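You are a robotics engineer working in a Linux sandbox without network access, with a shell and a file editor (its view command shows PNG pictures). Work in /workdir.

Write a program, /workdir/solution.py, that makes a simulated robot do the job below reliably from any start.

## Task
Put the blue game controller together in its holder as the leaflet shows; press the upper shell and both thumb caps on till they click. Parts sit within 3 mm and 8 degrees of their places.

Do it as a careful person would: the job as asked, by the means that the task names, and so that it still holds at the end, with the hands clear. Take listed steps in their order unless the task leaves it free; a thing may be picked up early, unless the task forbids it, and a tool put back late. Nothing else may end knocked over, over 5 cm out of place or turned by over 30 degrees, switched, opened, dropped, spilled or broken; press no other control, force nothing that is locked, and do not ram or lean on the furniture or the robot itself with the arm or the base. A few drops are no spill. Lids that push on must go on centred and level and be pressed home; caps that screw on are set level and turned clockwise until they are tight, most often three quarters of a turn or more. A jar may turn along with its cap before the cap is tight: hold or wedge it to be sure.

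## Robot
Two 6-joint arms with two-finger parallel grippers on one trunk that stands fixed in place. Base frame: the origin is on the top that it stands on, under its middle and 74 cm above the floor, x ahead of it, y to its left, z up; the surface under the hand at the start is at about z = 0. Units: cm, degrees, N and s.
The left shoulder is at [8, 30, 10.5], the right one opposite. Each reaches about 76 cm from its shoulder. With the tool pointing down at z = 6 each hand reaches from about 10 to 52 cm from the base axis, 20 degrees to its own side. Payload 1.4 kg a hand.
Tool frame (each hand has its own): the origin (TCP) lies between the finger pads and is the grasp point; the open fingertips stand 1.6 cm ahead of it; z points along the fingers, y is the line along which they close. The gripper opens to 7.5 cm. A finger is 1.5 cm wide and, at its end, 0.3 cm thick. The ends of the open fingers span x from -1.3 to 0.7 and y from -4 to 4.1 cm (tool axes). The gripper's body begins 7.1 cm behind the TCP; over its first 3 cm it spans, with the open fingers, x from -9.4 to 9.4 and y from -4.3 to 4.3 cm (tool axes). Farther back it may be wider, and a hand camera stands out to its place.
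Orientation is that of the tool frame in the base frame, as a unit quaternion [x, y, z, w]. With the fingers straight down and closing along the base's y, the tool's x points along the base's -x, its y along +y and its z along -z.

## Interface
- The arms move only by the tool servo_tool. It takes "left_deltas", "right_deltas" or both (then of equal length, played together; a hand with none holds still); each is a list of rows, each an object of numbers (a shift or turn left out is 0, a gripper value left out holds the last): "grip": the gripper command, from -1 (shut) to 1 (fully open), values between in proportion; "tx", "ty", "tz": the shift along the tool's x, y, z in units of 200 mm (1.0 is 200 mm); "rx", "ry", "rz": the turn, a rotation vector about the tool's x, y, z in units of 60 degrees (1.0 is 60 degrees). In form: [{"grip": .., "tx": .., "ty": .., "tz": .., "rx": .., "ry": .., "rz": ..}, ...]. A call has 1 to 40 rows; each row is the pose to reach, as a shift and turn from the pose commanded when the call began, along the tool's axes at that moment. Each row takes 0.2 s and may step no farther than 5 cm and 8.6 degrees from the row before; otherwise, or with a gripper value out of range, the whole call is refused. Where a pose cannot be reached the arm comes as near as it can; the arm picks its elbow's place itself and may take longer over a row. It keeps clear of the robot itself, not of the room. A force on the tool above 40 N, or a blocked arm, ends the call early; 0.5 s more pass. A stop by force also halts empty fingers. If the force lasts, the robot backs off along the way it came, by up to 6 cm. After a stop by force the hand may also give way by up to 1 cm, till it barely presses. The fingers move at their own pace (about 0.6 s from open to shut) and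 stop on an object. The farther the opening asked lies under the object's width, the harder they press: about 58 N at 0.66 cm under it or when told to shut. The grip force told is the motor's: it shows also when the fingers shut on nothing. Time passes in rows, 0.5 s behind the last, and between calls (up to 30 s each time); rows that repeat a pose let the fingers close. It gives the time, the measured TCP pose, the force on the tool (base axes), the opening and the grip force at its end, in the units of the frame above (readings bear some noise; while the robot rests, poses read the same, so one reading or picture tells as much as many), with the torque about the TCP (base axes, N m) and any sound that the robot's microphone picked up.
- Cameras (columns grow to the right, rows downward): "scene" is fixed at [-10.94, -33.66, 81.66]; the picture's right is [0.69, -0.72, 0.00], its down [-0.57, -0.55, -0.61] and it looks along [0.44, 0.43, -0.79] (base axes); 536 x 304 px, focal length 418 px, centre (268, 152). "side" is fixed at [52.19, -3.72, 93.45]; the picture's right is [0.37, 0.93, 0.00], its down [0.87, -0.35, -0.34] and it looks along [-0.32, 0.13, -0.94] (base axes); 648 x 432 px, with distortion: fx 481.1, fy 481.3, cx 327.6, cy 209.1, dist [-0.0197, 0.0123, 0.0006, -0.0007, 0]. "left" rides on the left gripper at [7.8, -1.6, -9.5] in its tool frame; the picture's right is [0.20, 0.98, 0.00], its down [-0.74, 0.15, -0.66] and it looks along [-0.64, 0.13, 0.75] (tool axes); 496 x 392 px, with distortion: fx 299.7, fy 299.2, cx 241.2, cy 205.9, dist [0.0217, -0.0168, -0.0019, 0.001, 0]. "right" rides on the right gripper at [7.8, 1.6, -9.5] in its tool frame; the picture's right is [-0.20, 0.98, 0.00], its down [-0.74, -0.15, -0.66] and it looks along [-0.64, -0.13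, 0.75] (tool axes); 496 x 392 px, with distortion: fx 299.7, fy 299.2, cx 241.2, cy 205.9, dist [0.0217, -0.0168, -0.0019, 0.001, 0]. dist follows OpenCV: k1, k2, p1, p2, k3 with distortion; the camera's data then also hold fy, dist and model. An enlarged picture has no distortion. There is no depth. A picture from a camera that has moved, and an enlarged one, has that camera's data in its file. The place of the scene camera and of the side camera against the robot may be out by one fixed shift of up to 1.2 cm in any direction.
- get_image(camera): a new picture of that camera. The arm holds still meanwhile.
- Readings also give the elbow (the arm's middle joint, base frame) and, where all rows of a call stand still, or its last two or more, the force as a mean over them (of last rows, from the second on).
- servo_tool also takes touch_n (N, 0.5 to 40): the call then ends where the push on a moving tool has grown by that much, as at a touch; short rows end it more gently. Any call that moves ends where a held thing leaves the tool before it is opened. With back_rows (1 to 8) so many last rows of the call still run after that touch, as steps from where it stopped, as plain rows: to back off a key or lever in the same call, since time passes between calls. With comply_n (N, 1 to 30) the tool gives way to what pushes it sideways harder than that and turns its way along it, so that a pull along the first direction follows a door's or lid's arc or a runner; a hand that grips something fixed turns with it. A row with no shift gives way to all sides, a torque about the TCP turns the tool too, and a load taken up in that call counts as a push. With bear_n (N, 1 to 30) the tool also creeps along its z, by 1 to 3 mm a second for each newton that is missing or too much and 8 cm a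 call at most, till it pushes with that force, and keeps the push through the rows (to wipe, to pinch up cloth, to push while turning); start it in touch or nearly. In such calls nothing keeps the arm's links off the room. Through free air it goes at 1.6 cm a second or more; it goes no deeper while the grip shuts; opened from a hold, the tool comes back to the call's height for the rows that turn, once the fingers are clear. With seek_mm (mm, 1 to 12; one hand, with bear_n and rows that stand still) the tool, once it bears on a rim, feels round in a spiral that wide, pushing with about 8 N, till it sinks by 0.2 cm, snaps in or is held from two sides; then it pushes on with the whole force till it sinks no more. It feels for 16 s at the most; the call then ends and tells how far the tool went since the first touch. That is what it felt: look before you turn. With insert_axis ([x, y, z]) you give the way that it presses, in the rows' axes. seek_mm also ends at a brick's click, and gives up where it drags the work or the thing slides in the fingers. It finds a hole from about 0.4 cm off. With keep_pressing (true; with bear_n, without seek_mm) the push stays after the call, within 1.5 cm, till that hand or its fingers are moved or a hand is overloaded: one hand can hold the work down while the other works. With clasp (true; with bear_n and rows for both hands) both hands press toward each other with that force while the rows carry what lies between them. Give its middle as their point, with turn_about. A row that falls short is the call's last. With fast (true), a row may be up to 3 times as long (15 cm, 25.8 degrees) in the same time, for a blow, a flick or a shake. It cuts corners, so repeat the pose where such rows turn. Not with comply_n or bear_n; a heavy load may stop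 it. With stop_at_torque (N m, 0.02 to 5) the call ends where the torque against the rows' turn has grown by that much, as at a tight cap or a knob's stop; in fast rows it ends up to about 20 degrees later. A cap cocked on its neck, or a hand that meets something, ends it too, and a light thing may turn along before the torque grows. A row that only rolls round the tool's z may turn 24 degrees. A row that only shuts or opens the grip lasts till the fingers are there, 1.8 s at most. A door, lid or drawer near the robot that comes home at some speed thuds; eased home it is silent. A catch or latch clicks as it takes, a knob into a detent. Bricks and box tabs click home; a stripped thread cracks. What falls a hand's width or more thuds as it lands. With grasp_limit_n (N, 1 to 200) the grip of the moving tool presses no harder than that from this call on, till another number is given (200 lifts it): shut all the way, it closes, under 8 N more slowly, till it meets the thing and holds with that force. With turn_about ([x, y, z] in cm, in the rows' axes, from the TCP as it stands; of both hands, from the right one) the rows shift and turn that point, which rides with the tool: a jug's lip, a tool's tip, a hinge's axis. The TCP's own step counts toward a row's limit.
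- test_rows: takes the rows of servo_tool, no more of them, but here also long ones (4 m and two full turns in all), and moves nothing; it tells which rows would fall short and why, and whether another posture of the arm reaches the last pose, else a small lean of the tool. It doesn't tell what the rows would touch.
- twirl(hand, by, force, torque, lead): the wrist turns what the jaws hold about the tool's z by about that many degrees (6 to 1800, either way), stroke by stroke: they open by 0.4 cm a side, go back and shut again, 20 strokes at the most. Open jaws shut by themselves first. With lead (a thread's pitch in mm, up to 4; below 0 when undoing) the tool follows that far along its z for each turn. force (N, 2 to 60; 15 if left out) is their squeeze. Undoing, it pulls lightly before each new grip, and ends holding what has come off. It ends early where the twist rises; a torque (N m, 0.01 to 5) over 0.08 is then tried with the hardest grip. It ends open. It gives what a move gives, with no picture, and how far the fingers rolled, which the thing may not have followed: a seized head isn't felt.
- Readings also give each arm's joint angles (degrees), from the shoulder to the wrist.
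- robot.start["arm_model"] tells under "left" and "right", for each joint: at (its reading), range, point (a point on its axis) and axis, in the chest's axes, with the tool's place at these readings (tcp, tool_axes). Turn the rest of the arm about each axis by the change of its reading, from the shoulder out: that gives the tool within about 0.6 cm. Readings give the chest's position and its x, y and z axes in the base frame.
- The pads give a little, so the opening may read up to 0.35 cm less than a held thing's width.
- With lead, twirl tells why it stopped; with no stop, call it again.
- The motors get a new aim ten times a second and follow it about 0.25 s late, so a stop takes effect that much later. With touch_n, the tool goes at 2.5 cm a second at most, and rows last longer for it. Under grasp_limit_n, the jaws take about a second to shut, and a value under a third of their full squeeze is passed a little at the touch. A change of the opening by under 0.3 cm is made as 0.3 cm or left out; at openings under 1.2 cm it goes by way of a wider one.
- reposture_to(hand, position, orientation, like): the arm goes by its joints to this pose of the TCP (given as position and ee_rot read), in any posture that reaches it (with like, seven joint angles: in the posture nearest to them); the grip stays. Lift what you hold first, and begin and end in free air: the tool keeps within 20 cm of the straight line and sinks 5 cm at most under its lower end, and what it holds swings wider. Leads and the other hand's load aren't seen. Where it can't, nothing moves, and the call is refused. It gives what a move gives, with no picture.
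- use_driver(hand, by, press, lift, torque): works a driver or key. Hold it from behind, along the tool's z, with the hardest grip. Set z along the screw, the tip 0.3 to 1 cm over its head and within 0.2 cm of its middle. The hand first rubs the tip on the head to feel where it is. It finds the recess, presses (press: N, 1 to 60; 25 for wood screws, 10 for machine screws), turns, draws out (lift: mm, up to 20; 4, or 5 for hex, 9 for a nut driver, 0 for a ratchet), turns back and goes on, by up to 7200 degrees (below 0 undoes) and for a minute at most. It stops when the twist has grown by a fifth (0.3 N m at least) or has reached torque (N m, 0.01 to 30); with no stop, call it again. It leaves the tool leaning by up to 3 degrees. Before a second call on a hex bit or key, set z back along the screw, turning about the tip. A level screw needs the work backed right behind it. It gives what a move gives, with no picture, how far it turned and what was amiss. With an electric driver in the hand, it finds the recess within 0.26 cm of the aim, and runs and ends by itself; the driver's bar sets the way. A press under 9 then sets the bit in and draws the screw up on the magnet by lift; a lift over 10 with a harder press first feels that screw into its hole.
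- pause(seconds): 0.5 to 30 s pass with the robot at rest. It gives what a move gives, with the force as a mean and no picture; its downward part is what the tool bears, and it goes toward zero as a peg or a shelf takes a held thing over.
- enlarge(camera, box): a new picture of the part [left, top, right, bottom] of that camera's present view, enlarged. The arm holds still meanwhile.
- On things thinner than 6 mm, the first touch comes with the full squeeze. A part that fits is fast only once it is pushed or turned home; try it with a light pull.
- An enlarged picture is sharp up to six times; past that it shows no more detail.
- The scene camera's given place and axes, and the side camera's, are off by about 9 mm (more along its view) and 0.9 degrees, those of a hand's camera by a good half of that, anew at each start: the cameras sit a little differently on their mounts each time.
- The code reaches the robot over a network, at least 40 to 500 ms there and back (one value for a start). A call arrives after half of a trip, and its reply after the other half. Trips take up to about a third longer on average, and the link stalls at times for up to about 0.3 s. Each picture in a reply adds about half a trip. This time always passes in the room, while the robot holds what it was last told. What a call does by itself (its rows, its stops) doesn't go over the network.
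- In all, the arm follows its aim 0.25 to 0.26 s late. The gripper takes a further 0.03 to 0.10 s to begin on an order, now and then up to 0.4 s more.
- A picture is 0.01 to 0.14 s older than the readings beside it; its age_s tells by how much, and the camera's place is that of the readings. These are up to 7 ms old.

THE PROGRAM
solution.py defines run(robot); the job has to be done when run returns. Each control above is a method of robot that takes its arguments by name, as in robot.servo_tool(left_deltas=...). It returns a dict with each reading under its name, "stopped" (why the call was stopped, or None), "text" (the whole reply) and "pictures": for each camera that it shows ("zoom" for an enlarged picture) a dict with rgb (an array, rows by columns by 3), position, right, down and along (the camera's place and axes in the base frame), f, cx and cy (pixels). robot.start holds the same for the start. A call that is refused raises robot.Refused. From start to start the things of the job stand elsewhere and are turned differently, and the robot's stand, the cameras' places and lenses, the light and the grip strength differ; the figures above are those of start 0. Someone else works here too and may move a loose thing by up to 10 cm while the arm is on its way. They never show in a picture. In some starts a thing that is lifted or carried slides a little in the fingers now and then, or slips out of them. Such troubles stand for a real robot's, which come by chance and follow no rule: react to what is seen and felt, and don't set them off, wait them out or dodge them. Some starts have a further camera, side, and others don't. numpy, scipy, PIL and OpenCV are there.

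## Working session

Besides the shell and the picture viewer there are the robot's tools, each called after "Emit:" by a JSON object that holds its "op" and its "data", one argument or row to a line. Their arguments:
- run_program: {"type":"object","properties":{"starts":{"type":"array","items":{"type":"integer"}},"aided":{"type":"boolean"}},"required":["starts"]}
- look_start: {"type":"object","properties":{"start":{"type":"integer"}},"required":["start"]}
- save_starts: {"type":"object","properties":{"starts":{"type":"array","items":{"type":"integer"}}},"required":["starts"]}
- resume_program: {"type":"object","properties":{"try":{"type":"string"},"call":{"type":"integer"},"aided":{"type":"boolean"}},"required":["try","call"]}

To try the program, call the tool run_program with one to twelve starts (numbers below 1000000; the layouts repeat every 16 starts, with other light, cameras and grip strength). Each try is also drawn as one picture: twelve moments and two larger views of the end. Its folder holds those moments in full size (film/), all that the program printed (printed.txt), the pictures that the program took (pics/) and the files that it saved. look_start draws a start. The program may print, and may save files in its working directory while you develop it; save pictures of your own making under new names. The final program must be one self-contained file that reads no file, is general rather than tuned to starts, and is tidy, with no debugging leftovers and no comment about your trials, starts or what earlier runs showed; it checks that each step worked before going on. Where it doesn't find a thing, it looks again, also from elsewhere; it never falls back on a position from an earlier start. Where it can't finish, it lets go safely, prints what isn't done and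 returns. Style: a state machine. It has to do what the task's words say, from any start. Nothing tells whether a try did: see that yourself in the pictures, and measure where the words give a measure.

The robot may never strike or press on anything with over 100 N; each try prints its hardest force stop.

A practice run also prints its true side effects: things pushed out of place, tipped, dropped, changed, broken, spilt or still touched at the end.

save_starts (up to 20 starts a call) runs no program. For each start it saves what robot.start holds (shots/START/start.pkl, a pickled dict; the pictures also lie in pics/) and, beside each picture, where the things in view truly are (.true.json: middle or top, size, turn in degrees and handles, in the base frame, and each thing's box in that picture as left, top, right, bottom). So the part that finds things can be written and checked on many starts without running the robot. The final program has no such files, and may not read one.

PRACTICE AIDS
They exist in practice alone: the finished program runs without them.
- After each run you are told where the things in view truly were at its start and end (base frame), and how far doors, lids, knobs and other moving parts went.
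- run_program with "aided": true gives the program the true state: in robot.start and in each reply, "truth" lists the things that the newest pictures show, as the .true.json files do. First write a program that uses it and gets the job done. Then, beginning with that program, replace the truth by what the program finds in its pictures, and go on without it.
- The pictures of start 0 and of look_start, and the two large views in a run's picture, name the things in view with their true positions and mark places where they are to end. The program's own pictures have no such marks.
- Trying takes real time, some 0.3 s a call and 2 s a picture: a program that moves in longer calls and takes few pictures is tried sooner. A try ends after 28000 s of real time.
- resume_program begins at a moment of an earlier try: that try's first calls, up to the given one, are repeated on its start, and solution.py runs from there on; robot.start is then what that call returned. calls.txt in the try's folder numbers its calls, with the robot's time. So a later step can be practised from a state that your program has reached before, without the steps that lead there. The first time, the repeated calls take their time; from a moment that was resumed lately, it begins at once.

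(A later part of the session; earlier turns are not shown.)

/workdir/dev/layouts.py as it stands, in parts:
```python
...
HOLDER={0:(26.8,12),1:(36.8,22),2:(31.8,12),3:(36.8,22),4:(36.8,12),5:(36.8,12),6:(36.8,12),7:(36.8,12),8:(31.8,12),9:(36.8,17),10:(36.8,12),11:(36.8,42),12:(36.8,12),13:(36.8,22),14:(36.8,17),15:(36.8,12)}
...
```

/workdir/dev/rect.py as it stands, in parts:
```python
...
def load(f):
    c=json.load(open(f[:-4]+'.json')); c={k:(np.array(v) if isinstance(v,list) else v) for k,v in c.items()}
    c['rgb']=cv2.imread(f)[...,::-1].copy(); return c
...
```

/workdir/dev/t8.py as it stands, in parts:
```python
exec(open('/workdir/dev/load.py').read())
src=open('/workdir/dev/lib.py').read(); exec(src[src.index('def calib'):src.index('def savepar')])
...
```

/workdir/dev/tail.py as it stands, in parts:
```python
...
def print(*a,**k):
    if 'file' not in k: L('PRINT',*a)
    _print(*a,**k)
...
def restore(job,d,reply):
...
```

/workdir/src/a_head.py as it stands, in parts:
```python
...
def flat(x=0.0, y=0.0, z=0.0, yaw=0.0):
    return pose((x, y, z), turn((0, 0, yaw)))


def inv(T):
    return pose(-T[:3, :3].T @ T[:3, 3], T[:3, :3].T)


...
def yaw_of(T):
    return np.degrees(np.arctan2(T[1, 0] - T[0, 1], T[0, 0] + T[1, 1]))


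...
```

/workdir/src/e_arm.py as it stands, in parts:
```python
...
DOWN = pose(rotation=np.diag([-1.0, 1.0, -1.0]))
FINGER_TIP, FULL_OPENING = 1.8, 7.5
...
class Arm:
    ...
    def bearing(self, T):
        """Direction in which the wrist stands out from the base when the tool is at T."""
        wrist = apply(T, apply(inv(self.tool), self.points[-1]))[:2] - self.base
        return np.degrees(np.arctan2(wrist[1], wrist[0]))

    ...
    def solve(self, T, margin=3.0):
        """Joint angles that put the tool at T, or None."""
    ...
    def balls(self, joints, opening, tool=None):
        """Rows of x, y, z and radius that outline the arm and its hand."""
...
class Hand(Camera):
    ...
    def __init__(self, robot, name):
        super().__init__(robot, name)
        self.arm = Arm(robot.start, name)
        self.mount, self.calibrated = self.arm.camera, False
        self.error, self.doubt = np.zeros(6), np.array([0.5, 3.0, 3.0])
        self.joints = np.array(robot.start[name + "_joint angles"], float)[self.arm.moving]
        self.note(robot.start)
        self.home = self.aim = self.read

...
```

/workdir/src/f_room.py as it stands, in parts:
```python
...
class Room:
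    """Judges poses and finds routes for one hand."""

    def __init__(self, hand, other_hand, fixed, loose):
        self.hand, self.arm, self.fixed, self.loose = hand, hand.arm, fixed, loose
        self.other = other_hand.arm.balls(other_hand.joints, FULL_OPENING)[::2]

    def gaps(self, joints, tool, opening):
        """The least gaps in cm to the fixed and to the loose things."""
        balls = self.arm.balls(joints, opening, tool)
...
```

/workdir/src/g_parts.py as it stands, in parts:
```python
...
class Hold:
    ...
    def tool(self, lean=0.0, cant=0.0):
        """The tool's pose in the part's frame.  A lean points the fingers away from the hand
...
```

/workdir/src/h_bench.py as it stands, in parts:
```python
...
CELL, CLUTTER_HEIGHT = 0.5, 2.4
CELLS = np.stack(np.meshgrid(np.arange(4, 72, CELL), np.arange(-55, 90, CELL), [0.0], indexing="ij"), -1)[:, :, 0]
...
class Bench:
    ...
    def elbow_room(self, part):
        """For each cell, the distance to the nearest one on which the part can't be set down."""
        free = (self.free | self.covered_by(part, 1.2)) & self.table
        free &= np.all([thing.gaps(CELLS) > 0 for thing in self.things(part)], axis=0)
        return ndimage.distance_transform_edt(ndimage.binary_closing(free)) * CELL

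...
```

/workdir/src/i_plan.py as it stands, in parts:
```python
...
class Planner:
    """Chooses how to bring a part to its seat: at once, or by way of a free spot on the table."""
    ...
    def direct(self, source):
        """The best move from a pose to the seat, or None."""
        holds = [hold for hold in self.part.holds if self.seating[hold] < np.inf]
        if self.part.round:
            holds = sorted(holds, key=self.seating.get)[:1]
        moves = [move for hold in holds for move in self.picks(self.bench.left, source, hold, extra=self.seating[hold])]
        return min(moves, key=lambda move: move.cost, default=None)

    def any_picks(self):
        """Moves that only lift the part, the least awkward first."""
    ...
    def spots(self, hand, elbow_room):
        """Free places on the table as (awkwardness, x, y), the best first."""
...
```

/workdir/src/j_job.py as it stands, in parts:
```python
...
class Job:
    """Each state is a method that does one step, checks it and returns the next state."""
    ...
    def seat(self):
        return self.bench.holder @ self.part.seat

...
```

```bash
cd /workdir && cat src/j_job.py dev/tail.py dev/r.py build.sh lg
```

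```text
# ---------------------------------------------------------------- the state machine

class Setback(Exception):
    """A step didn't work."""


class Job:
    """Each state is a method that does one step, checks it and returns the next state."""

    def __init__(self, robot):
        self.bench = Bench(robot)
        self.hand = self.bench.left
        self.part = self.move = self.grip = None
        self.setbacks = self.moves = 0

    def run(self):
        state = self.find_holder
        while state is not None:
            try:
                state = state()
            except Setback as setback:
                print(f"{self.part.name if self.part else 'holder'}: {setback}")
                state = self.recover

    # ------------------------------------------------ states: finding things

    def find_holder(self):
        bench = self.bench
        for hand in (bench.left, bench.right):
            hand.calibrate()
        for _ in range(3):
            if any(bench.find_holder(camera) for camera in (*bench.cameras, bench.left, bench.right)):
                return self.take_bearings
            for hand in (bench.left, bench.right):
                hand.go(raised(hand.pose, 6))
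        return self.give_up

    def take_bearings(self):
        """Look at the holder from above, and from now on reckon with the place that the hand sees."""
        bench, hand = self.bench, self.bench.left
        self.travel(hand, bench.holder @ flat(0, 0, 13, -FACING_YAW) @ DOWN, FULL_OPENING)
        if not hand.calibrated:
            hand.calibrate()
        fit = bench.sight_holder(hand, hand.look(), 6.0)
        if fit is None:
            raise Setback("the hand camera doesn't show it")
        hand.anchor(fit, bench.holder)
        bench.put_holder(flat(*(hand.read - hand.pose)[:2, 3]) @ bench.holder)
        hand.error[:2] = 0
        return self.survey

    def survey(self):
        """Look over the whole work area, for the parts and for free room."""
        self.bench.search(self.bench.left)
        for count, hand in enumerate(self.tour(), 1):
            self.bench.search(hand)
            if count >= 3 and not self.bench.missing():
                break
        return self.next_part

    def next_part(self):
        self.part = next((part for part in self.bench.parts if part.name not in self.bench.built), None)
        self.setbacks = self.moves = 0
        if self.part is None:
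            return self.finish
        return self.search if self.part.pose is None else self.plan

    def search(self):
        """Look for the part again: from where the hand is, with the fixed cameras, and on a tour."""
        for camera in itertools.chain([self.hand], self.bench.cameras, self.tour(), self.bench.cameras):
            self.bench.search(camera)
            if self.part.pose is not None:
                return self.plan
        raise Setback("not found")

    # ------------------------------------------------ states: fetching a part

    def plan(self):
        self.moves += 1
        self.move = Planner(self.bench, self.part).choose(to_seat=True)
        if self.move is None or self.moves > 14:
            print(f"{self.part.name}: no way to fetch it")
            return self.give_up
        return self.approach

    def approach(self):
        """Hover over the part, and see that it still lies there and can be taken as planned."""
        bench, move, part = self.bench, self.move, self.move.part
        planned = bench.room(move.hand, part).cost(move.source @ move.grasp, move.opening, HOVER)
        self.travel(move.hand, self.hovering(move.source @ move.grasp), move.opening)
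        if not self.hand.calibrated:
            self.hand.calibrate()
        fit = bench.locate(self.hand, part.mesh, apply(move.source, part.middle), 3.0, part.yaws + yaw_of(move.source))
        if fit.score < part.least_score:
            part.pose = None
            raise Setback("it no longer lies where it was seen")
        self.take_note(fit)
        bench.chart(self.hand, self.hand.look())
        move.source = min(part.turned(part.pose), key=lambda T: abs(wrap(yaw_of(T) - yaw_of(move.source))))
        if bench.room(self.hand, part).cost(move.source @ move.grasp, move.opening, HOVER) > planned + 6:
            return self.plan
        part.pose = move.source
        return self.grasp

    def grasp(self):
        """Come down on the part in stages, with a look after each, shut the fingers and lift it."""
        hand, move, part = self.hand, self.move, self.move.part
        for rise in (self.hover_height() - 1.0, part.size[2] + 0.6 - move.hold.tip, 0.1):
            self.check(hand.go(backed(part.pose @ move.grasp, rise), pace=3.0 if rise > 1.5 else 1.0))
            view = hand.look(apply(part.pose, part.middle), norm(part.size) + 1)
            fit = close_fit([view], part.mesh, part.pose, self.bench.slack(hand, part.size, part.round), hand.in_front(), 0.6)
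            if fit.score < 0.25:
                part.pose = None
                raise Setback("it has gone from under the hand")
            self.take_note(fit)
        self.check(hand.settle(part.pose @ move.grasp))
        self.grip = inv(hand.pose) @ part.pose
        self.grip[1, 3] -= apply(self.grip, (*move.hold.middle, move.hold.tip))[1]
        hand.set_fingers(0, grasp_limit_n=move.part.squeeze)
        self.check_hold()
        self.fit_held(hand.look(self.held_middle(), norm(part.size) + 1))
        part.pose = None
        self.check(hand.go(self.hovering(hand.pose), pace=1.5, gain=0.0))
        self.check_hold()
        return self.carry if move.spot is None else self.set_aside

    def set_aside(self):
        """Set the part down on a free spot."""
        hand, move = self.hand, self.move
        self.travel(hand, self.hovering(move.spot @ inv(self.grip)))
        self.check_hold()
        self.fit_held(hand.look(self.held_middle(), norm(move.part.size) + 1))
        goal = move.spot @ inv(self.grip)
        self.check(hand.settle(raised(goal, 1.0), within=0.15))
        hand.go(raised(goal, -0.45), pace=0.3, gain=0.0)
        move.part.pose = flat(*(hand.pose @ self.grip)[:2, 3], 0, yaw_of(move.spot))
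        self.let_go(move.opening)
        return self.search if self.part.pose is None else self.plan

    # ------------------------------------------------ states: seating a part

    def carry(self):
        self.travel(self.hand, self.hovering(self.over_seat(0)))
        self.check_hold()
        self.measure(wide=True)
        return self.insert

    def insert(self):
        """Line the part up just over its seat and lower it; where it catches, try again."""
        hand, part = self.hand, self.part
        hover = part.entry + 0.3
        self.check(hand.go(self.over_seat(hover + 0.3), pace=1.0))
        for gain in (0.9, 0.7, 0.5, 0.5):
            self.check(hand.go(self.over_seat(hover), gain=gain))
            miss = self.measure()
            if gain < 0.9 and norm(miss[:2]) < 0.08 and norm(miss[3:]) < 1.0:
                break
        gain = 0.4
        for attempt in range(8):
            hand.go(self.over_seat(hover), gain=gain)
            hand.go(self.over_seat(-0.45), pace=0.4, gain=0.0)
            miss = self.measure()
            if part.clicks:
                return self.press
            if miss[2] < 0.29:
                return self.release
            gain = np.array([0.5, 0.5, 0, 0, 0, 0.5])
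        raise Setback("it doesn't go into its seat")

    def press(self):
        return None

    def release(self):
        self.hand.go(self.over_seat(0.1), gain=0.0)
        self.let_go(self.move.hold.width + 0.6)
        return self.inspect

    def inspect(self):
        """See that the part sits in its place."""
        bench, hand, part = self.bench, self.hand, self.part
        hand.set_fingers(FULL_OPENING)
        views = [hand.look(), hand.look(apply(self.seat(), part.middle), norm(part.size) + 3)]
        guides, others = bench.assembly(part.guides)
        front = hand.in_front()
        fit = close_fit(views, guides, bench.holder, (1, 1, *hand.doubt, 3), front + others + [(part.mesh, self.seat())])
        if fit.score > 0.3:
            hand.anchor(fit, bench.holder)
            for view in views:
                view.pose = hand.pose @ hand.mount
        others = hand.in_front() + bench.assembly(["plate"])[1]
        fit = close_fit(views[1:], part.mesh, self.seat(), (0.2, 0.2, 0.2, 3, 3, 0.01 if part.round else 3), others)
        miss = step_between(self.seat(), fit.pose)
        if fit.score < 0.3 or norm(miss[:3]) > 0.25 or norm(miss[3:]) > 6:
            raise Setback("it isn't in its place")
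        bench.built[part.name] = (part.mesh, part.seat)
        return self.next_part

    # ------------------------------------------------ states: ending

    def recover(self):
        """After a setback: get the hand clear, and go on from what there is."""
        self.setbacks += 1
        if self.setbacks > 6 or self.part is None:
            return self.give_up
        if self.grip is not None:
            self.let_go(self.move.opening)
        else:
            self.hand.go(self.hovering(self.hand.pose))
        return self.search if self.part.pose is None else self.plan

    def give_up(self):
        print("not done:", ", ".join(part.name for part in self.bench.parts if part.name not in self.bench.built))
        return None

    def finish(self):
        self.hand.go(raised(self.hand.pose, 5))
        print("the controller is assembled")
        return None

    # ------------------------------------------------ moving

    @staticmethod
    def check(stopped):
        if stopped:
            raise Setback(stopped)

    def check_hold(self):
        if abs(self.hand.opening - self.move.hold.width + 0.1) > 0.35:
            raise Setback(f"the fingers hold {self.hand.opening:.1f} cm, not {self.move.hold.width:.1f}")

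    def hover_height(self):
        return max(self.bench.assembly_height() + 2.0, HOVER) - self.move.hold.tip

    def hovering(self, tool):
        """The pose over a tool pose at which the fingers and what they hold clear all things on the table."""
        low = apply(tool, (0, 0, FINGER_TIP))[2]
        if self.grip is not None:
            low = min(low, apply(tool @ self.grip, self.move.part.outline)[:, 2].min())
        return backed(tool, max(max(self.bench.assembly_height() + 2.0, HOVER) - low, 0.0))

    def travel(self, hand, goal, opening=None):
        """Take a hand to a pose over the table; the other one goes home first."""
        if hand is not self.hand:
            self.travel(self.hand, self.hand.home, FULL_OPENING)
            self.hand = hand
        way = self.bench.room(hand, loose=False).route(goal, opening or hand.opening)
        if way is None:
            raise Setback("no free way")
        self.check(hand.play(way, opening) or hand.go(goal))

    def tour(self):
        """Take the hands round until their cameras have had the whole work area in view."""
        unseen = self.bench.work_area()
        for _ in range(8):
            viewpoint = self.bench.viewpoint(unseen)
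            if viewpoint is None:
                return
            hand, goal, shown = viewpoint
            self.travel(hand, goal, FULL_OPENING)
            unseen &= ~shown
            yield hand

    def let_go(self, opening):
        """Open the fingers and draw them out."""
        hand, self.grip = self.hand, None
        hand.set_fingers(opening)
        hand.go(backed(hand.pose, 1.5), pace=0.75, gain=0.0)
        hand.go(self.hovering(backed(hand.pose, 1.5)))

    # ------------------------------------------------ measuring

    def seat(self):
        return self.bench.holder @ self.part.seat

    def over_seat(self, height):
        """The tool's pose at which the held part is so high over its seat."""
        return raised(self.seat(), height) @ inv(self.grip)

    def held_middle(self):
        return apply(self.hand.pose @ self.grip, self.move.part.middle)

    def take_note(self, fit):
        """Take over a close fit of the part on the table; if it lies flat, it also tells the hand's error."""
        part, before = self.move.part, self.hand.pose
        if part.broad and (tilt_of(fit.pose) > 5.5 or fit.pose[2, 3] > 0.75):
            part.pose = fit.pose
            return
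        self.hand.anchor(fit, flat(*fit.pose[:2, 3], 0, yaw_of(fit.pose)))
        self.hand.error[:2] += self.hand.swing(before)[:2, :2].T @ (before - self.hand.pose)[:2, 3]
        part.pose = self.hand.pose @ inv(before) @ fit.pose

    def fit_held(self, view, others=()):
        """See how the part sits in the fingers."""
        hand, part = self.hand, self.move.part
        slack = (0.3, 0.3, 0.3, *((0.7, 0.7, 0.01) if part.round else (1, 1, 3)))
        fit = close_fit([view], part.mesh, hand.pose @ self.grip, slack, hand.in_front() + list(others))
        if fit.score < 0.2:
            raise Setback("it doesn't show between the fingers")
        self.grip = inv(hand.pose) @ fit.pose
        return fit

    def measure(self, wide=False):
        """Fit the held part and its guides in the same pictures.  Gives the step from its seat to the part."""
        bench, hand, part = self.bench, self.hand, self.part
        views = [hand.look(), hand.look(self.held_middle(), min(norm(part.size) + 2, 13))]
        guides, others = bench.assembly(part.guides)
        held = self.fit_held(views[1], others + [(guides, bench.holder)])
        others += hand.in_front() + [(part.mesh, held.pose)]
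        start = bench.holder
        if wide:
            start = sweep(views[0], guides, [start @ flat(yaw=yaw) for yaw in (-3, 0, 3)], 2.0, others)[0][1]
        fit = close_fit(views, guides, start, (1, 1, *hand.doubt, 3), others)
        if fit.score < 0.3:
            raise Setback("the holder doesn't show as it should")
        hand.anchor(fit, bench.holder)
        return step_between(self.seat(), hand.pose @ self.grip)


def run(robot):
    Job(robot).run()


# ======== dev tail: logging, checkpoints
import pickle, time, os, glob, sys
np.set_printoptions(precision=2,suppress=True,linewidth=200)
NAMES={'red motor':'red rumble motor','yellow motor':'yellow rumble motor','battery':'battery pack','board':'controller board','key row':'orange key row','cross key':'cross key','upper shell':'upper controller shell','left thumb cap':'thumb cap','right thumb cap':'thumb cap'}
class D: n=0; calls=0; t0=time.time(); job=None; state=''; fits=[]; log=open('log.txt','w'); truth={}; stop=None; cpu=0
def L(*a): print(f'[{D.calls} {time.time()-D.t0:.0f}s]',*a,file=D.log,flush=True)
_print=print
def print(*a,**k):
    if 'file' not in k: L('PRINT',*a)
    _print(*a,**k)
def vpack(v): return dict(jpg=cv2.imencode('.png',np.clip(v.rgb,0,255).astype('u1'))[1],f=v.f,centre=v.centre,pose=v.pose.copy())
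def shot(tag,views,placed):
    ims=[]
    for v in views:
        im=np.clip(255*(np.maximum(v.rgb,0)/255)**0.8,0,255).astype('u1')[...,::-1].copy()
        for k,(mesh,T) in enumerate(placed[:1]):
            e=Edges(v,mesh,T,list(placed[1:]),spacing=4)
            if len(e):
                e.search(3); g,b=e.match(T,1.2)
                for p,bb in zip(e.pixels,b): im[int(round(p[1])),int(round(p[0]))]=(0,255,0) if bb>0.4 else (0,0,255)
        ims.append(cv2.resize(im,(496,392)))
    D.n+=1; os.makedirs('f',exist_ok=True); name='f/%03d_%s'%(D.n,tag.replace(' ','_')); cv2.imwrite(name+'.jpg',np.hstack(ims)); return name
def mname(mesh):
    for p in D.job.bench.parts:
        if p.mesh is mesh: return p.name
    return 'assembly'
_close_fit=close_fit
def close_fit(views,mesh,guess,slack,others=(),*a,**k):
    f=_close_fit(views,mesh,guess,slack,others,*a,**k); f.args=(views,mesh,guess,slack,others)
    if sys._getframe(1).f_code.co_name not in ('<genexpr>','<listcomp>','locate'): note(f,sys._getframe(1).f_code.co_name)
    return f
def note(f,who,extra=''):
    views,mesh,guess,slack,others=f.args
    name=shot(f'{who}_{mname(mesh)}_{f.score:.2f}',views,[(mesh,f.pose),*others])
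    pickle.dump(dict(views=[vpack(v) for v in views],mesh=vars(mesh),guess=guess,slack=slack,others=[(vars(m),T) for m,T in others],pose=f.pose),open(name+'.pkl','wb'))
    L(f'   #{D.n} {who} {mname(mesh)} score {f.score:.2f} n {f.count} at',f.pose[:3,3],f'yaw {yaw_of(f.pose):.1f} tilt {tilt_of(f.pose):.1f} moved',step_between(guess,f.pose),extra)
_locate=Bench.locate
def locate(s,*a,**k):
    f=_locate(s,*a,**k); note(f,'locate',a[0].name); return f
Bench.locate=locate
_measure=Job.measure
def measure(s,*a,**k):
    m=_measure(s,*a,**k); L('  miss',m,'F',s.hand.force,'grip',step_between(np.eye(4),s.move.grasp@s.grip),'err',s.hand.error); return m
Job.measure=measure
_top=TopView.__init__
def top(s,view,shown):
    _top(s,view,shown); im=np.clip(view.sample(view.project(CELLS)[0]),0,255).astype('u1')[...,::-1]*shown[...,None]; c=np.zeros_like(im); c[shown&s.bare]=(60,90,60)
    for t,col in dict(warm=(0,140,255),blue=(255,80,0),green=(0,255,0),light=(255,255,255),dark=(255,0,255)).items(): c[shown&s.tints[t]]=col
    D.n+=1; os.makedirs('f',exist_ok=True); cv2.imwrite('f/%03d_top.png'%D.n,np.hstack([im[::-1,::-1],c[::-1,::-1]])); pickle.dump(dict(view=vpack(view),shown=shown),open('f/%03d_top.pkl'%D.n,'wb'))
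TopView.__init__=top
class Spy:
    def __init__(s,r): s.r=r; s.start=r.start; s.Refused=r.Refused
    def __getattr__(s,n):
        def call(**k):
            t=time.time(); out=getattr(s.r,n)(**k); D.calls+=1; D.cpu+=time.time()-t
            for t in out.get('truth',[]) or []: D.truth[t['name']]=t
            if out.get('stopped'): L('  STOP',out['stopped'])
            x=[p for p in out['text'].split('\n') if not p.startswith(('clock','left_','right_','chest','left joints','right joints'))]
            if n=='servo_tool' and x: L('  SAYS',x)
            return out
        return call
def save(job,name):
    b=job.bench; m=job.move; H=lambda h:dict(error=h.error,doubt=h.doubt,mount=h.mount,home=h.home,aim=h.aim,calibrated=h.calibrated)
    d=dict(state=name,calls=D.calls,holder=b.holder,built={k:T for k,(_,T) in b.built.items()},free=b.free,taken=b.taken,poses=[p.pose for p in b.parts],
           left=H(b.left),right=H(b.right),hand=job.hand.name,part=job.part and job.part.name,start=D.start,cams={c.name:c.lens.pose for c in b.cameras},
           job={k:v for k,v in vars(job).items() if k not in ('bench','hand','part','move','find_holder')},
           move=m and dict(part=m.part.name,hand=m.hand.name,hold=vars(m.hold),rest={k:v for k,v in vars(m).items() if k not in ('part','hand','hold')}))
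    os.makedirs('ck',exist_ok=True); pickle.dump({k:v for k,v in d.items() if k!='start'},open('ck/%04d.pkl'%D.calls,'wb'))
def restore(job,d,reply):
    b=job.bench; P={p.name:p for p in b.parts}
    if d['holder'] is not None: b.put_holder(d['holder'])
    for k,T in d['built'].items(): b.built[k]=(P[k].mesh,P[k].seat) if k in P else b.built[k]
    b.free,b.taken=d['free'],d['taken']
    for p,T in zip(b.parts,d['poses']): p.pose=T
    for c in b.cameras: c.lens.pose=d['cams'][c.name]
    for n in ('left','right'):
        h=getattr(b,n)
        if reply is not None: h.note(reply); h.aim=h.read
        vars(h).update(d[n])
    job.hand=getattr(b,d['hand']); job.part=P.get(d['part']); vars(job).update(d['job'])
    if d['move']:
        m=d['move']; job.move=Move.__new__(Move); vars(job.move).update(m['rest']); job.move.part=P[m['part']]; job.move.hand=getattr(b,m['hand'])
        job.move.hold=Hold.__new__(Hold); vars(job.move.hold).update(m['hold'])
    D.calls=d['calls']
def wrap_state(name):
    f=getattr(Job,name)
    def g(s):
        L('==',name,s.part.name if s.part else '',f'(robot {D.cpu:.0f}s)'); save(s,name)
        if D.stop and D.stop(s,name): return None
        r=f(s)
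        if name=='plan' and s.move: m=s.move; L('  move',m.hand.name,m.part.name,f'cost {m.cost:.1f}',vars(m.hold),'open',m.opening,'tool yaw %.0f tilt %.0f'%(yaw_of(m.source@m.grasp@inv(DOWN)),180-tilt_of(m.source@m.grasp)),'from',m.source[:3,3],'spot',None if m.spot is None else (m.spot[:2,3],round(yaw_of(m.spot))))
        if name=='survey':
            for p in s.bench.parts: L('  found',p.name,None if p.pose is None else (p.pose[:3,3],round(yaw_of(p.pose))))
        if name=='inspect' and NAMES[s.part.name] in D.truth: t=D.truth[NAMES[s.part.name]]; L('  truth',t['centre'],t['yaw'],t['tilt'],t['foot_top_z'])
        return r
    g.__name__=name; setattr(Job,name,g)
for _n,_f in list(vars(Job).items()):
    if callable(_f) and getattr(_f,'__code__',None) and _f.__code__.co_argcount==1 and _n in STATES if 'STATES' in globals() else _n in ('find_holder','take_bearings','survey','next_part','search','plan','approach','grasp','set_aside','carry','insert','press','release','inspect','recover','give_up','finish','push','review','uncover'): wrap_state(_n)
RESUME=None
def run(robot):
    spy=Spy(robot); D.start=None
    if robot.start['clock']>0:
        reply=robot.start; spy.start=pickle.load(open(RESUME[0]+'/start.pkl','rb')); pickle.dump(spy.start,open('start.pkl','wb'))
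        D.job=job=Job(spy); d=pickle.load(open(RESUME[0]+'/ck/%04d.pkl'%RESUME[1],'rb')); restore(job,d,reply)
        first=getattr(job,RESUME[2] if len(RESUME)>2 else d['state']); job.find_holder=lambda:first
    else:
        pickle.dump(dict(robot.start),open('start.pkl','wb')); D.job=job=Job(spy)
    job.run(); L('END')
RESUME=('/workdir/runs/018_start14',404)
D.stop=lambda s,n: n in ('recover','press')
#!/bin/bash
# usage: build.sh [extra dev files]
cd /workdir; cat src/[a-z]_*.py "$@" > solution.py; python3 -m py_compile solution.py
#!/bin/bash
# lg RUN [pattern to drop]
grep -v "${2:-#}" /workdir/runs/$1*/log.txt | sed 's/ err .*//; s/  */ /g' | cut -c1-${3:-190}
```

```bash
cd /workdir && cat dev/load.py; cat dev/layouts.py; ls shots runs/021_start14 runs/021_start14/ck; ./lg 021 | head -60
```

```text
import pickle,sys,time,json,os,glob
sys.path.insert(0,'/workdir'); sys.path.insert(0,'/workdir/dev')
for f in sorted(glob.glob('/workdir/src/[a-z]_*.py')): exec(compile(open(f).read(),f,'exec'))
from layouts import *
np.set_printoptions(precision=2,suppress=True,linewidth=200)
class FakeRobot:
    def __init__(s,st): s.start=pickle.load(open(f'/workdir/shots/{st}/start.pkl','rb'))
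    def get_image(s,camera): return s.start
    def enlarge(s,camera,box):
        v=View(s.start['pictures'][camera]); k=v.width/(box[2]-box[0])
        M=np.float32([[k,0,-k*box[0]+(k-1)/2],[0,k,-k*box[1]+(k-1)/2]])
        return {'pictures':{'zoom':dict(rgb=cv2.warpAffine(v.rgb,M,(v.width,v.height),flags=cv2.INTER_CUBIC),f=v.f*k,cx=k*(v.centre[0]+.5-box[0]),cy=k*(v.centre[1]+.5-box[1]))}}
def draw(view,placed,gamma=0.8,scale=1):
    im=np.clip(255*(np.maximum(view.rgb,0)/255)**gamma,0,255).astype('u1')[...,::-1].copy()
    if scale!=1: im=cv2.resize(im,None,fx=scale,fy=scale,interpolation=cv2.INTER_CUBIC)
    for k,(mesh,T) in enumerate(placed):
        e=Edges(view,mesh,T,placed[:k]+placed[k+1:],spacing=4)
        if len(e):
            e.search(3); g,b=e.match(T,1.2)
            for p,bb in zip(e.pixels,b): cv2.circle(im,tuple(np.round((p+0.5)*scale-0.5).astype(int)),1 if scale>1.4 else 0,(0,255,0) if bb>0.4 else (0,0,255),-1)
    return im
def grid(ims,cols,path='/tmp/m.png'):
    h=max(i.shape[0] for i in ims); w=max(i.shape[1] for i in ims)
    ims=[np.pad(i,((0,h-i.shape[0]),(0,w-i.shape[1]),(0,0))) for i in ims]
    ims+=[ims[0]*0]*(-len(ims)%cols)
    cv2.imwrite(path,np.vstack([np.hstack(ims[i:i+cols]) for i in range(0,len(ims),cols)]))
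import json,glob
HOLDER={0:(26.8,12),1:(36.8,22),2:(31.8,12),3:(36.8,22),4:(36.8,12),5:(36.8,12),6:(36.8,12),7:(36.8,12),8:(31.8,12),9:(36.8,17),10:(36.8,12),11:(36.8,42),12:(36.8,12),13:(36.8,22),14:(36.8,17),15:(36.8,12)}
def things(st):
    out={}
    for f in glob.glob(f'/workdir/shots/{st}/pics/*.true.json'):
        for t in json.load(open(f))['things']: out[(t['name'],tuple(t['centre']))]=t
    return list(out.values())
PN=('red rumble motor','yellow rumble motor','battery pack','controller board','orange key row','cross key','upper controller shell','thumb cap')
runs/021_start14:
calls.txt
ck
f
film
film.png
log.txt
pics
printed.txt
solution.py
start.pkl

runs/021_start14/ck:
0404.pkl
0408.pkl
0421.pkl
0425.pkl
0442.pkl
0446.pkl
0449.pkl
0455.pkl
0468.pkl
0478.pkl
0482.pkl
0495.pkl
0504.pkl
0508.pkl
0521.pkl
0530.pkl
0534.pkl
0544.pkl
0553.pkl
0557.pkl
0570.pkl
0580.pkl
0584.pkl
0597.pkl
0606.pkl
0610.pkl
0623.pkl
0633.pkl
0637.pkl
0650.pkl
0660.pkl
0664.pkl
0677.pkl
0687.pkl
0691.pkl
0704.pkl
0714.pkl
0718.pkl
0731.pkl
0741.pkl
0745.pkl
0758.pkl
0768.pkl
0772.pkl
0785.pkl
0794.pkl
0798.pkl
0811.pkl
0821.pkl

shots:
0
1
10
11
12
13
14
15
2
3
4
5
6
7
8
9
[404 32s] == approach cross key (robot 0s)
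[408 36s] == grasp cross key (robot 3s)
[421 46s] == carry cross key (robot 12s)
[425 51s] miss [ 0.04 0.08 4.13 -0.49 0.4 0.63] F [-3.1 2.1 -1.7] grip [-0.01 -0.16 -0.1 -0.32 0.11 0.15]
[425 51s] == insert cross key (robot 16s)
[429 56s] miss [-0.08 -0.07 0.34 0.16 -0.08 -0.03] F [ 0.8 -0.2 1.4] grip [-0.01 -0.16 -0.08 -0.04 0.13 0.21]
[432 59s] miss [-0.13 -0.04 0.51 0.27 0.21 -0.11] F [-1.2 0.2 -0.2] grip [-0.02 -0.16 -0.08 -0.03 0.2 0.19]
[435 63s] miss [-0.07 -0.07 0.64 0.14 0.1 -0.13] F [-0.3 0.2 -0.8] grip [-0.01 -0.17 -0.07 0.01 0.11 0.18]
[438 66s] miss [-0.01 -0.04 0.6 0.05 -0.09 -0.19] F [-0.6 -0.7 -0.8] grip [-0.01 -0.17 -0.07 -0.07 0.08 0.14]
[442 74s] miss [ 0.07 -0.03 0.02 -0.29 -0.95 -0.18] F [ 0.9 -1.1 4.8] grip [-0.01 -0.16 -0.08 0.06 0.14 0.19]
[442 74s] == release cross key (robot 36s)
[446 83s] == inspect cross key (robot 45s)
[449 85s] truth [37.8, 17.0, 3.2] -90.0 0 [2.4, 4.1]
[449 85s] == next_part cross key (robot 47s)
[449 85s] == plan upper shell (robot 47s)
[449 86s] move right upper shell cost 0.3 {'yaw': 0, 'width': 5.59, 'tip': 0.7, 'middle': (0, 1.83)} open 7.1899999999999995 tool yaw 89 tilt 0 from [38.55 -7.51 0. ] spot (array([ 18.95, -1
[449 86s] == approach upper shell (robot 47s)
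[455 93s] == grasp upper shell (robot 52s)
[468 106s] == set_aside upper shell (robot 65s)
[478 123s] == plan upper shell (robot 82s)
[478 124s] move right upper shell cost 1.0 {'yaw': 180, 'width': 5.59, 'tip': 0.7, 'middle': (0, 1.83)} open 7.1899999999999995 tool yaw 150 tilt 0 from [18.95 -9.89 0. ] spot (array([19. , 
[478 124s] == approach upper shell (robot 82s)
[482 130s] == grasp upper shell (robot 88s)
[495 141s] == set_aside upper shell (robot 99s)
[504 159s] == plan upper shell (robot 117s)
[504 161s] move right upper shell cost 2.3 {'yaw': 261, 'width': 3.85, 'tip': 0.7, 'middle': (-5.9, -2.2)} open 5.45 tool yaw 81 tilt 15 from [18.91 10.09 0. ] spot (array([18.95, 12.58]), -
[504 161s] == approach upper shell (robot 117s)
[508 167s] == grasp upper shell (robot 122s)
[521 180s] == set_aside upper shell (robot 135s)
[530 194s] == plan upper shell (robot 149s)
[530 196s] move right upper shell cost 2.9 {'yaw': 261, 'width': 3.85, 'tip': 0.7, 'middle': (-5.9, -2.2)} open 5.45 tool yaw 111 tilt 15 from [18.9 12.59 0. ] spot (array([19.08, 20.04]), 1
[530 196s] == approach upper shell (robot 149s)
[534 201s] == grasp upper shell (robot 153s)
[544 212s] == set_aside upper shell (robot 164s)
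[553 226s] == plan upper shell (robot 178s)
[553 228s] move right upper shell cost 2.6 {'yaw': 0, 'width': 5.59, 'tip': 0.7, 'middle': (0, 1.83)} open 7.1899999999999995 tool yaw 120 tilt 27 from [18.93 20.16 0. ] spot (array([19.08, 
[553 228s] == approach upper shell (robot 178s)
[557 234s] == grasp upper shell (robot 184s)
[570 245s] == set_aside upper shell (robot 194s)
[580 256s] == plan upper shell (robot 205s)
[580 258s] move right upper shell cost 2.6 {'yaw': 0, 'width': 5.59, 'tip': 0.7, 'middle': (0, 1.83)} open 7.1899999999999995 tool yaw 120 tilt 27 from [19.1 20.19 0. ] spot (array([19.08, 2
[580 258s] == approach upper shell (robot 205s)
[584 262s] == grasp upper shell (robot 208s)
[597 273s] == set_aside upper shell (robot 219s)
[606 282s] == plan upper shell (robot 227s)
[606 283s] move right upper shell cost 2.6 {'yaw': 0, 'width': 5.59, 'tip': 0.7, 'middle': (0, 1.83)} open 7.1899999999999995 tool yaw 120 tilt 27 from [19. 20.21 0. ] spot (array([19.08, 20
[606 283s] == approach upper shell (robot 227s)
[610 288s] == grasp upper shell (robot 231s)
[623 298s] == set_aside upper shell (robot 240s)
[633 309s] == plan upper shell (robot 251s)
[633 310s] move right upper shell cost 2.6 {'yaw': 0, 'width': 5.59, 'tip': 0.7, 'middle': (0, 1.83)} open 7.1899999999999995 tool yaw 120 tilt 27 from [19.1 20.01 0. ] spot (array([19.08, 2
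[633 310s] == approach upper shell (robot 251s)
[637 315s] == grasp upper shell (robot 254s)
[650 325s] == set_aside upper shell (robot 265s)
[660 337s] == plan upper shell (robot 276s)
[660 339s] move right upper shell cost 2.6 {'yaw': 0, 'width': 5.59, 'tip': 0.7, 'middle': (0, 1.83)} open 7.1899999999999995 tool yaw 120 tilt 27 from [19.19 20.21 0. ] spot (array([19.08, 
[660 339s] == approach upper shell (robot 276s)
[664 343s] == grasp upper shell (robot 280s)
[677 355s] == set_aside upper shell (robot 291s)
[687 366s] == plan upper shell (robot 302s)
```

```bash
cd /workdir && cat > dev/ck.py <<'EOF'
exec(open('/workdir/dev/load.py').read())
_src=open('/workdir/dev/tail.py').read()
exec(_src[_src.index('def restore'):_src.index('def wrap_state')])
class D: calls=0
def from_ck(run,calls):
    class R: start=pickle.load(open(f'/workdir/runs/{run}/start.pkl','rb'))
    job=Job(R); d=pickle.load(open(f'/workdir/runs/{run}/ck/%04d.pkl'%calls,'rb')); restore(job,d,None); return job
EOF
cat > /tmp/a.py <<'EOF'
exec(open('/workdir/dev/ck.py').read())
job=from_ck('021_start14',449); b=job.bench; part=job.part
P=Planner(b,part); print(P.seating.values())
for h in part.holds:
    T=b.holder@part.seat@h.tool(); print(T[:3,3],yaw_of(T@inv(DOWN)),b.left.arm.bearing(T),b.left.arm.solve(T,0))
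print(b.left.arm.range)
for st in range(16):
    x,y=HOLDER[st]; H=flat(x,y,0,-90)
    print(st,[ (None if (q:=b.left.arm.solve(H@part.seat@h.tool(),0)) is None else round(q[-1])) for h in part.holds],[ (None if (q:=b.right.arm.solve(H@part.seat@h.tool(),0)) is None else round(q[-1])) for h in part.holds])
EOF
python3 /tmp/a.py
```

```text
dict_values([np.float64(0.5434420157050927), np.float64(1.5000901514738263)])
[38.49 17.15  4.31] -90.54662865858624 -28.0024707991803 [ 28.    23.09  95.55  61.35  90.   -62.55]
[38.49 17.21  4.31] 89.45337134141376 -14.47950498518943 [ 14.47  16.52 104.5   58.97  90.   103.93]
[[-148.  173.]
 [ -88.  118.]
 [   2.  175.]
 [ -88.   88.]
 [   2.  178.]
 [-118.  118.]]
0 [-45, None] [None, None]
1 [-69, 96] [None, None]
2 [-51, 116] [None, None]
3 [-69, 96] [None, None]
4 [-55, 113] [None, None]
5 [-55, 113] [None, None]
6 [-55, 113] [None, None]
7 [-55, 113] [None, None]
8 [-51, 116] [None, None]
9 [-62, 105] [None, None]
10 [-55, 113] [None, None]
11 [-103, 63] [None, None]
12 [-55, 113] [None, None]
13 [-69, 96] [None, None]
14 [-62, 105] [None, None]
15 [-55, 113] [None, None]
```

```bash
cd /workdir && cat > /tmp/a.py <<'EOF'
exec(open('/workdir/dev/ck.py').read())
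job=from_ck('021_start14',449); b=job.bench; part=job.part
P=Planner(b,part)
er=b.elbow_room(part)
im=np.zeros(er.shape+(3,),'u1'); im[b.table]=(60,60,60); im[b.free]=(0,120,0); im[b.taken]=(0,0,200); im[...,0]=np.clip(er*30,0,255)
moves=P.any_picks()
print([(m.hand.name,round(m.cost,1),m.hold.yaw,m.hold.width) for m in moves[:8]])
sp=P.spots(moves[0].hand,er)
for a,x,y in sp: 
    i=np.round((np.array([x,y])-CELLS[0,0,:2])/CELL).astype(int); im[i[0],i[1]]=255
cv2.imwrite('/tmp/m.png',cv2.resize(im[::-1,::-1],None,fx=4,fy=4,interpolation=cv2.INTER_NEAREST))
print(np.array(sp)[:20].T)
for T in (flat(20,0,0,-90),flat(20,10,0,-90),flat(38,-7,0,-90),flat(38,-7,0,89),flat(19,20,0,120),flat(25,5,0,-120)):
    d=P.direct(T); print(T[:2,3],yaw_of(T),d and d.cost)
EOF
python3 /tmp/a.py
```

```text
[('right', np.float64(0.3), 0, 5.59), ('left', np.float64(0.9), 180, 5.59), ('right', np.float64(1.1), 0, 5.59), ('right', np.float64(1.7), 261, 3.85), ('right', np.float64(2.4), 279, 3.85), ('right', np.float64(2.4), 261, 3.85), ('left', np.float64(2.6), 279, 3.85)]
[[  3.68   3.97   4.09   4.1    4.14   4.25   4.35   4.44   4.45   4.49   4.51   4.53   4.64   4.65   4.67   4.69   4.72   4.72   4.83   4.84]
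 [ 21.5   21.5   24.    19.    19.    36.5   21.5   24.    19.    24.    21.5   21.5   24.    24.    34.    19.    16.5   39.    21.5   31.5 ]
 [ 10.    -7.5  -12.5   10.    -7.5    0.   -10.   -10.    -5.    10.     7.5   12.5    7.5   -7.5    0.     7.5   10.     0.    -5.     2.5 ]]
[20.  0.] -90.0 0.8515390127557405
[20. 10.] -90.0 0.6941692430123485
[38. -7.] -90.0 None
[38. -7.] 89.0 None
[19. 20.] 119.99999999999999 1.5226050399625528
[25.  5.] -119.99999999999999 1.0721141149863431
```

View /tmp/m.png

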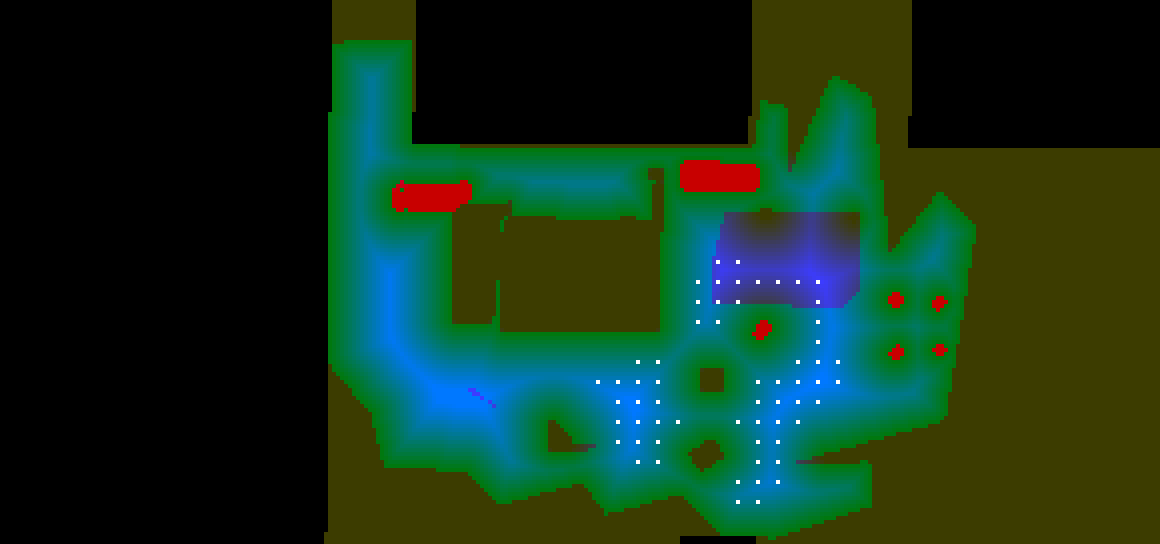

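```bash
cd /workdir && python3 - <<'EOF'
import re
p='src/f_room.py'; s=open(p).read()
s=s.replace("other_hand.arm.balls(other_hand.joints, FULL_OPENING)[::2]","other_hand.arm.balls(other_hand.home_joints, FULL_OPENING)[::2]")
s=s.replace('"""Judges poses and finds routes for one hand."""','"""Judges poses and finds routes for one hand, while the other one waits at home."""')
open(p,'w').write(s)
p='src/e_arm.py'; s=open(p).read()
s=s.replace("self.joints = np.array(robot.start[name + \"_joint angles\"], float)[self.arm.moving]","self.joints = self.home_joints = np.array(robot.start[name + \"_joint angles\"], float)[self.arm.moving]")
open(p,'w').write(s)
EOF
cat > dev/r.py <<'EOF'
RESUME=('/workdir/runs/021_start14',449)
D.stop=lambda s,n: n in ('recover','press') or D.calls>600
EOF
./build.sh dev/tail.py dev/r.py; sed -n 1,3p runs/021_start14/calls.txt; grep -n "^4[45]\|^ *4[45]" runs/021_start14/calls.txt | head -14
```

```text
1 0.2 s get_image
2 0.8 s enlarge
3 1.4 s get_image
44:44 58.5 s enlarge
45:45 59.3 s enlarge
440:440 479.8 s servo_tool
441:441 480.1 s get_image
442:442 480.7 s enlarge
443:443 482.6 s servo_tool
444:444 483.8 s servo_tool
445:445 485.3 s servo_tool
446:446 486.3 s servo_tool
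447:447 487.6 s servo_tool
448:448 487.9 s get_image
449:449 488.4 s enlarge
450:450 491.9 s servo_tool
451:451 492.9 s servo_tool
```

Emit:
{"op": "resume_program", "data": {
  "try": "021_start14",
  "call": 449,
  "aided": true
}}

```text
start 14: the program ran to its end; ended at 577 s after 68 calls; force stops 0; side effects: gp upper is still touched; picture: runs/022_start14/film.png
truly, at the start (base frame, cm): red rumble motor middle [23.6, 7.5, 1.2], turned 67.0 degrees; yellow rumble motor middle [28.5, 33.9, 1.2], turned -85.0 degrees; battery pack middle [17.2, 17.7, 0.6], turned -85.0 degrees; controller board middle [37.7, 30.8, 1.1], turned -180.0 degrees; cross key middle [14.5, 1.6, 0.9], turned -145.0 degrees; orange key row middle [45.6, 7.5, 0.9], turned 1.0 degrees; upper controller shell middle [38.6, -7.8, 1.0], turned 89.0 degrees; thumb cap middle [29.3, -4.7, 0.9], turned 112.0 degrees; thumb cap middle [23.9, 0.6, 0.9], turned -120.0 degrees; keypad board middle [47.0, -30.0, 2.4], turned -90.0 degrees; key switch middle [33.2, -30.5, 0.8], turned -90.0 degrees; long board rest middle [47.0, -30.0, 0.7], turned -90.0 degrees; key switch middle [32.8, -25.5, 0.8], turned -90.0 degrees; small board rest middle [46.5, 36.0, 0.7], turned -90.0 degrees; key switch middle [33.2, -20.5, 0.8], turned -90.0 degrees; lower controller shell middle [36.8, 17.0, 1.7], turned -90.0 degrees
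truly, at the end (base frame, cm): red rumble motor middle [34.3, 23.0, 2.1], turned 112.0 degrees; yellow rumble motor middle [34.3, 11.1, 2.1], turned -115.0 degrees; controller board middle [38.5, 17.1, 3.1], turned -90.0 degrees; cross key middle [37.8, 17.1, 3.2], turned -90.0 degrees; orange key row middle [40.0, 17.0, 3.2], turned -90.0 degrees; upper controller shell middle [36.6, 17.0, 3.3], turned -90.0 degrees; thumb cap middle [29.3, -4.7, 0.9], turned 112.0 degrees; thumb cap middle [23.9, 0.6, 0.9], turned -120.0 degrees; lower controller shell middle [36.7, 17.1, 1.7], turned -90.0 degrees; keypad board middle [47.0, -30.0, 2.4], turned -90.0 degrees; key switch middle [33.2, -30.5, 0.8], turned -90.0 degrees; long board rest middle [47.0, -30.0, 0.7], turned -90.0 degrees; key switch middle [32.8, -25.5, 0.8], turned -90.0 degrees; key switch middle [33.2, -20.5, 0.8], turned -90.0 degrees; key switch middle [27.0, -30.5, 0.8], turned -90.0 degrees; key switch middle [27.4, -25.5, 0.8], turned -90.0 degrees
```

```bash
cd /workdir && ./lg 022 zzz 210 | tail -42; ls runs/022_start14/f/*.jpg | tail -14
```

```text
[449 38s] == approach upper shell (robot 0s)
[454 43s] #1 locate upper shell score 0.88 n 303 at [38.54 -7.93 0.36] yaw 89.5 tilt 0.6 moved [ 0.05 -0.19 0.36 0.41 0.42 0.35] right
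[455 44s] == grasp upper shell (robot 5s)
[457 45s] #3 grasp upper shell score 0.81 n 404 at [38.72 -8.12 0.07] yaw 89.3 tilt 0.1 moved [ 0.12 -0.14 0.07 -0.01 -0.1 -0.27] 
[459 46s] #4 grasp upper shell score 0.81 n 441 at [38.63 -8.06 -0.04] yaw 89.2 tilt 0.1 moved [-0.07 0.06 -0.04 -0.1 0.03 -0.04] 
[461 48s] #5 grasp upper shell score 0.79 n 451 at [38.52 -7.93 0.02] yaw 89.4 tilt 0.1 moved [-0.12 0.12 0.02 0.07 0. 0.22] 
[467 52s] #6 fit_held upper shell score 0.77 n 405 at [38.29 -7.88 0.02] yaw 89.3 tilt 0.2 moved [-0.19 -0.05 -0.04 -0.12 -0.01 -0.35] 
[468 55s] == set_aside upper shell (robot 15s)
[471 62s] #7 fit_held upper shell score 0.68 n 411 at [ 18.78 -10.16 6.15] yaw -29.8 tilt 0.5 moved [ 0.01 0.01 -0.02 0.31 -0.14 0.28] 
[478 70s] == plan upper shell (robot 31s)
[478 70s] move left upper shell cost 1.2 {'yaw': 0, 'width': 5.59, 'tip': 0.7, 'middle': (0, 1.83)} open 7.1899999999999995 tool yaw -30 tilt 0 from [19.01 -9.91 0. ] spot None
[478 70s] == approach upper shell (robot 31s)
[483 77s] #8 locate upper shell score 0.79 n 288 at [ 19.55 -10.06 0.46] yaw -30.9 tilt 0.4 moved [-0.16 0.1 0.46 -0.08 -0.39 -0.93] left
[484 78s] == grasp upper shell (robot 37s)
[486 80s] #10 grasp upper shell score 0.78 n 323 at [ 19.52 -10.05 -0.06] yaw -30.9 tilt 0.2 moved [ 0.03 0. -0.06 0.11 -0.13 -0.01] 
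[488 81s] #11 grasp upper shell score 0.76 n 336 at [ 19.38 -10.21 0.1 ] yaw -31.2 tilt 0.2 moved [-0.12 -0.15 0.1 -0.23 -0.08 -0.21] 
[490 83s] #12 grasp upper shell score 0.74 n 357 at [ 19.32 -10.12 -0.07] yaw -31.2 tilt 0.3 moved [-0.05 0.08 -0.07 0.1 0.27 -0.08] 
[495 88s] #13 fit_held upper shell score 0.73 n 333 at [ 19.37 -10.22 0.04] yaw -31.1 tilt 0.2 moved [-0.05 -0.01 -0.12 0.08 0.31 0.21] 
[496 90s] == carry upper shell (robot 49s)
[500 98s] #14 fit_held upper shell score 0.65 n 417 at [36.57 17.37 6.23] yaw -90.5 tilt 0.4 moved [-0. 0. 0.01 0. 0.16 0.08] 
[500 100s] #15 measure assembly score 0.85 n 205 at [36.89 17.04 -0.3 ] yaw -90.5 tilt 0.9 moved [-0.04 0.15 -0.3 -0.9 0.05 0.01] 
[500 100s] miss [-0.32 0.23 4.72 0.92 0.31 0. ] F [ 0.1 0.4 -2.4] grip [-0.04 -0.03 -0.11 -0.18 0.21 0.2 ]
[500 100s] == insert upper shell (robot 57s)
[504 107s] #16 fit_held upper shell score 0.72 n 417 at [36.58 17.04 3.15] yaw -90.8 tilt 0.3 moved [ 0. -0.01 -0.01 -0.01 0.03 -0.08] 
[504 109s] #17 measure assembly score 0.88 n 221 at [36.72 17.13 0. ] yaw -90.5 tilt 1.1 moved [ 0.06 -0.06 0. -0.22 -1.08 0.03] 
[504 109s] miss [-0.08 -0.11 1.34 0. 1.24 -0.27] F [-2.2 0.4 0.1] grip [-0.03 -0.03 -0.12 -0.2 0.2 0.12]
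[507 114s] #18 fit_held upper shell score 0.73 n 417 at [36.62 17.13 2.91] yaw -90.3 tilt 0.6 moved [ 0. -0. -0.01 -0.01 0.02 -0.01] 
[507 115s] #19 measure assembly score 0.88 n 230 at [36.65 17.11 -0.03] yaw -90.6 tilt 0.5 moved [-0.02 -0.09 -0.03 0.28 -0.43 -0.04] 
[507 115s] miss [-0. 0.04 1.13 -0.43 1.05 0.25] F [ 0.8 -0.4 -0.5] grip [-0.03 -0.03 -0.12 -0.23 0.19 0.11]
[510 121s] #20 fit_held upper shell score 0.73 n 416 at [36.72 17.32 3.04] yaw -90.1 tilt 0.4 moved [ 0. -0. -0. -0.01 -0.06 -0.01] 
[510 122s] #21 measure assembly score 0.88 n 229 at [36.66 17.19 0. ] yaw -90.6 tilt 0.1 moved [-0. -0.01 0. 0.11 0.03 -0.01] 
[510 122s] miss [ 0.06 0.14 1.23 -0.22 0.32 0.41] F [ 4.9 -2.7 -0.1] grip [-0.02 -0.02 -0.13 -0.17 0.19 0.1 ]
[513 127s] #22 fit_held upper shell score 0.73 n 416 at [36.57 17.21 3.12] yaw -90.6 tilt 0.2 moved [-0.01 0.01 0.01 0.01 0.05 -0.01] 
[513 129s] #23 measure assembly score 0.86 n 231 at [36.61 17.1 0.01] yaw -90.7 tilt 0.2 moved [-0.05 -0.1 0.01 -0.06 -0.2 -0.18] 
[513 129s] miss [-0.03 0.11 1.29 -0.06 0.32 0.1 ] F [ 2.1 -0.7 -0.2] grip [-0.03 -0.03 -0.12 -0.22 0.19 0.09]
[517 138s] #24 fit_held upper shell score 0.74 n 418 at [36.67 17.18 2.25] yaw -90.5 tilt 0.4 moved [ 0.01 -0. -0. 0.02 -0.04 0.06] 
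[517 140s] #25 measure assembly score 0.90 n 240 at [36.7 17.2 -0.07] yaw -90.4 tilt 0.2 moved [ 0.04 0.01 -0.07 0.1 0.22 0.13] 
[517 140s] miss [-0.04 -0.02 0.51 -0.13 -0.59 -0.05] F [ 1.7 -1.4 6. ] grip [-0.03 -0.02 -0.12 -0.18 0.21 0.15]
[517 140s] == press upper shell (robot 89s)
[517 140s] END
runs/022_start14/f/012_grasp_upper_shell_0.74.jpg
runs/022_start14/f/013_fit_held_upper_shell_0.73.jpg
runs/022_start14/f/014_fit_held_upper_shell_0.65.jpg
runs/022_start14/f/015_measure_assembly_0.85.jpg
runs/022_start14/f/016_fit_held_upper_shell_0.72.jpg
runs/022_start14/f/017_measure_assembly_0.88.jpg
runs/022_start14/f/018_fit_held_upper_shell_0.73.jpg
runs/022_start14/f/019_measure_assembly_0.88.jpg
runs/022_start14/f/020_fit_held_upper_shell_0.73.jpg
runs/022_start14/f/021_measure_assembly_0.88.jpg
runs/022_start14/f/022_fit_held_upper_shell_0.73.jpg
runs/022_start14/f/023_measure_assembly_0.86.jpg
runs/022_start14/f/024_fit_held_upper_shell_0.74.jpg
runs/022_start14/f/025_measure_assembly_0.90.jpg
```

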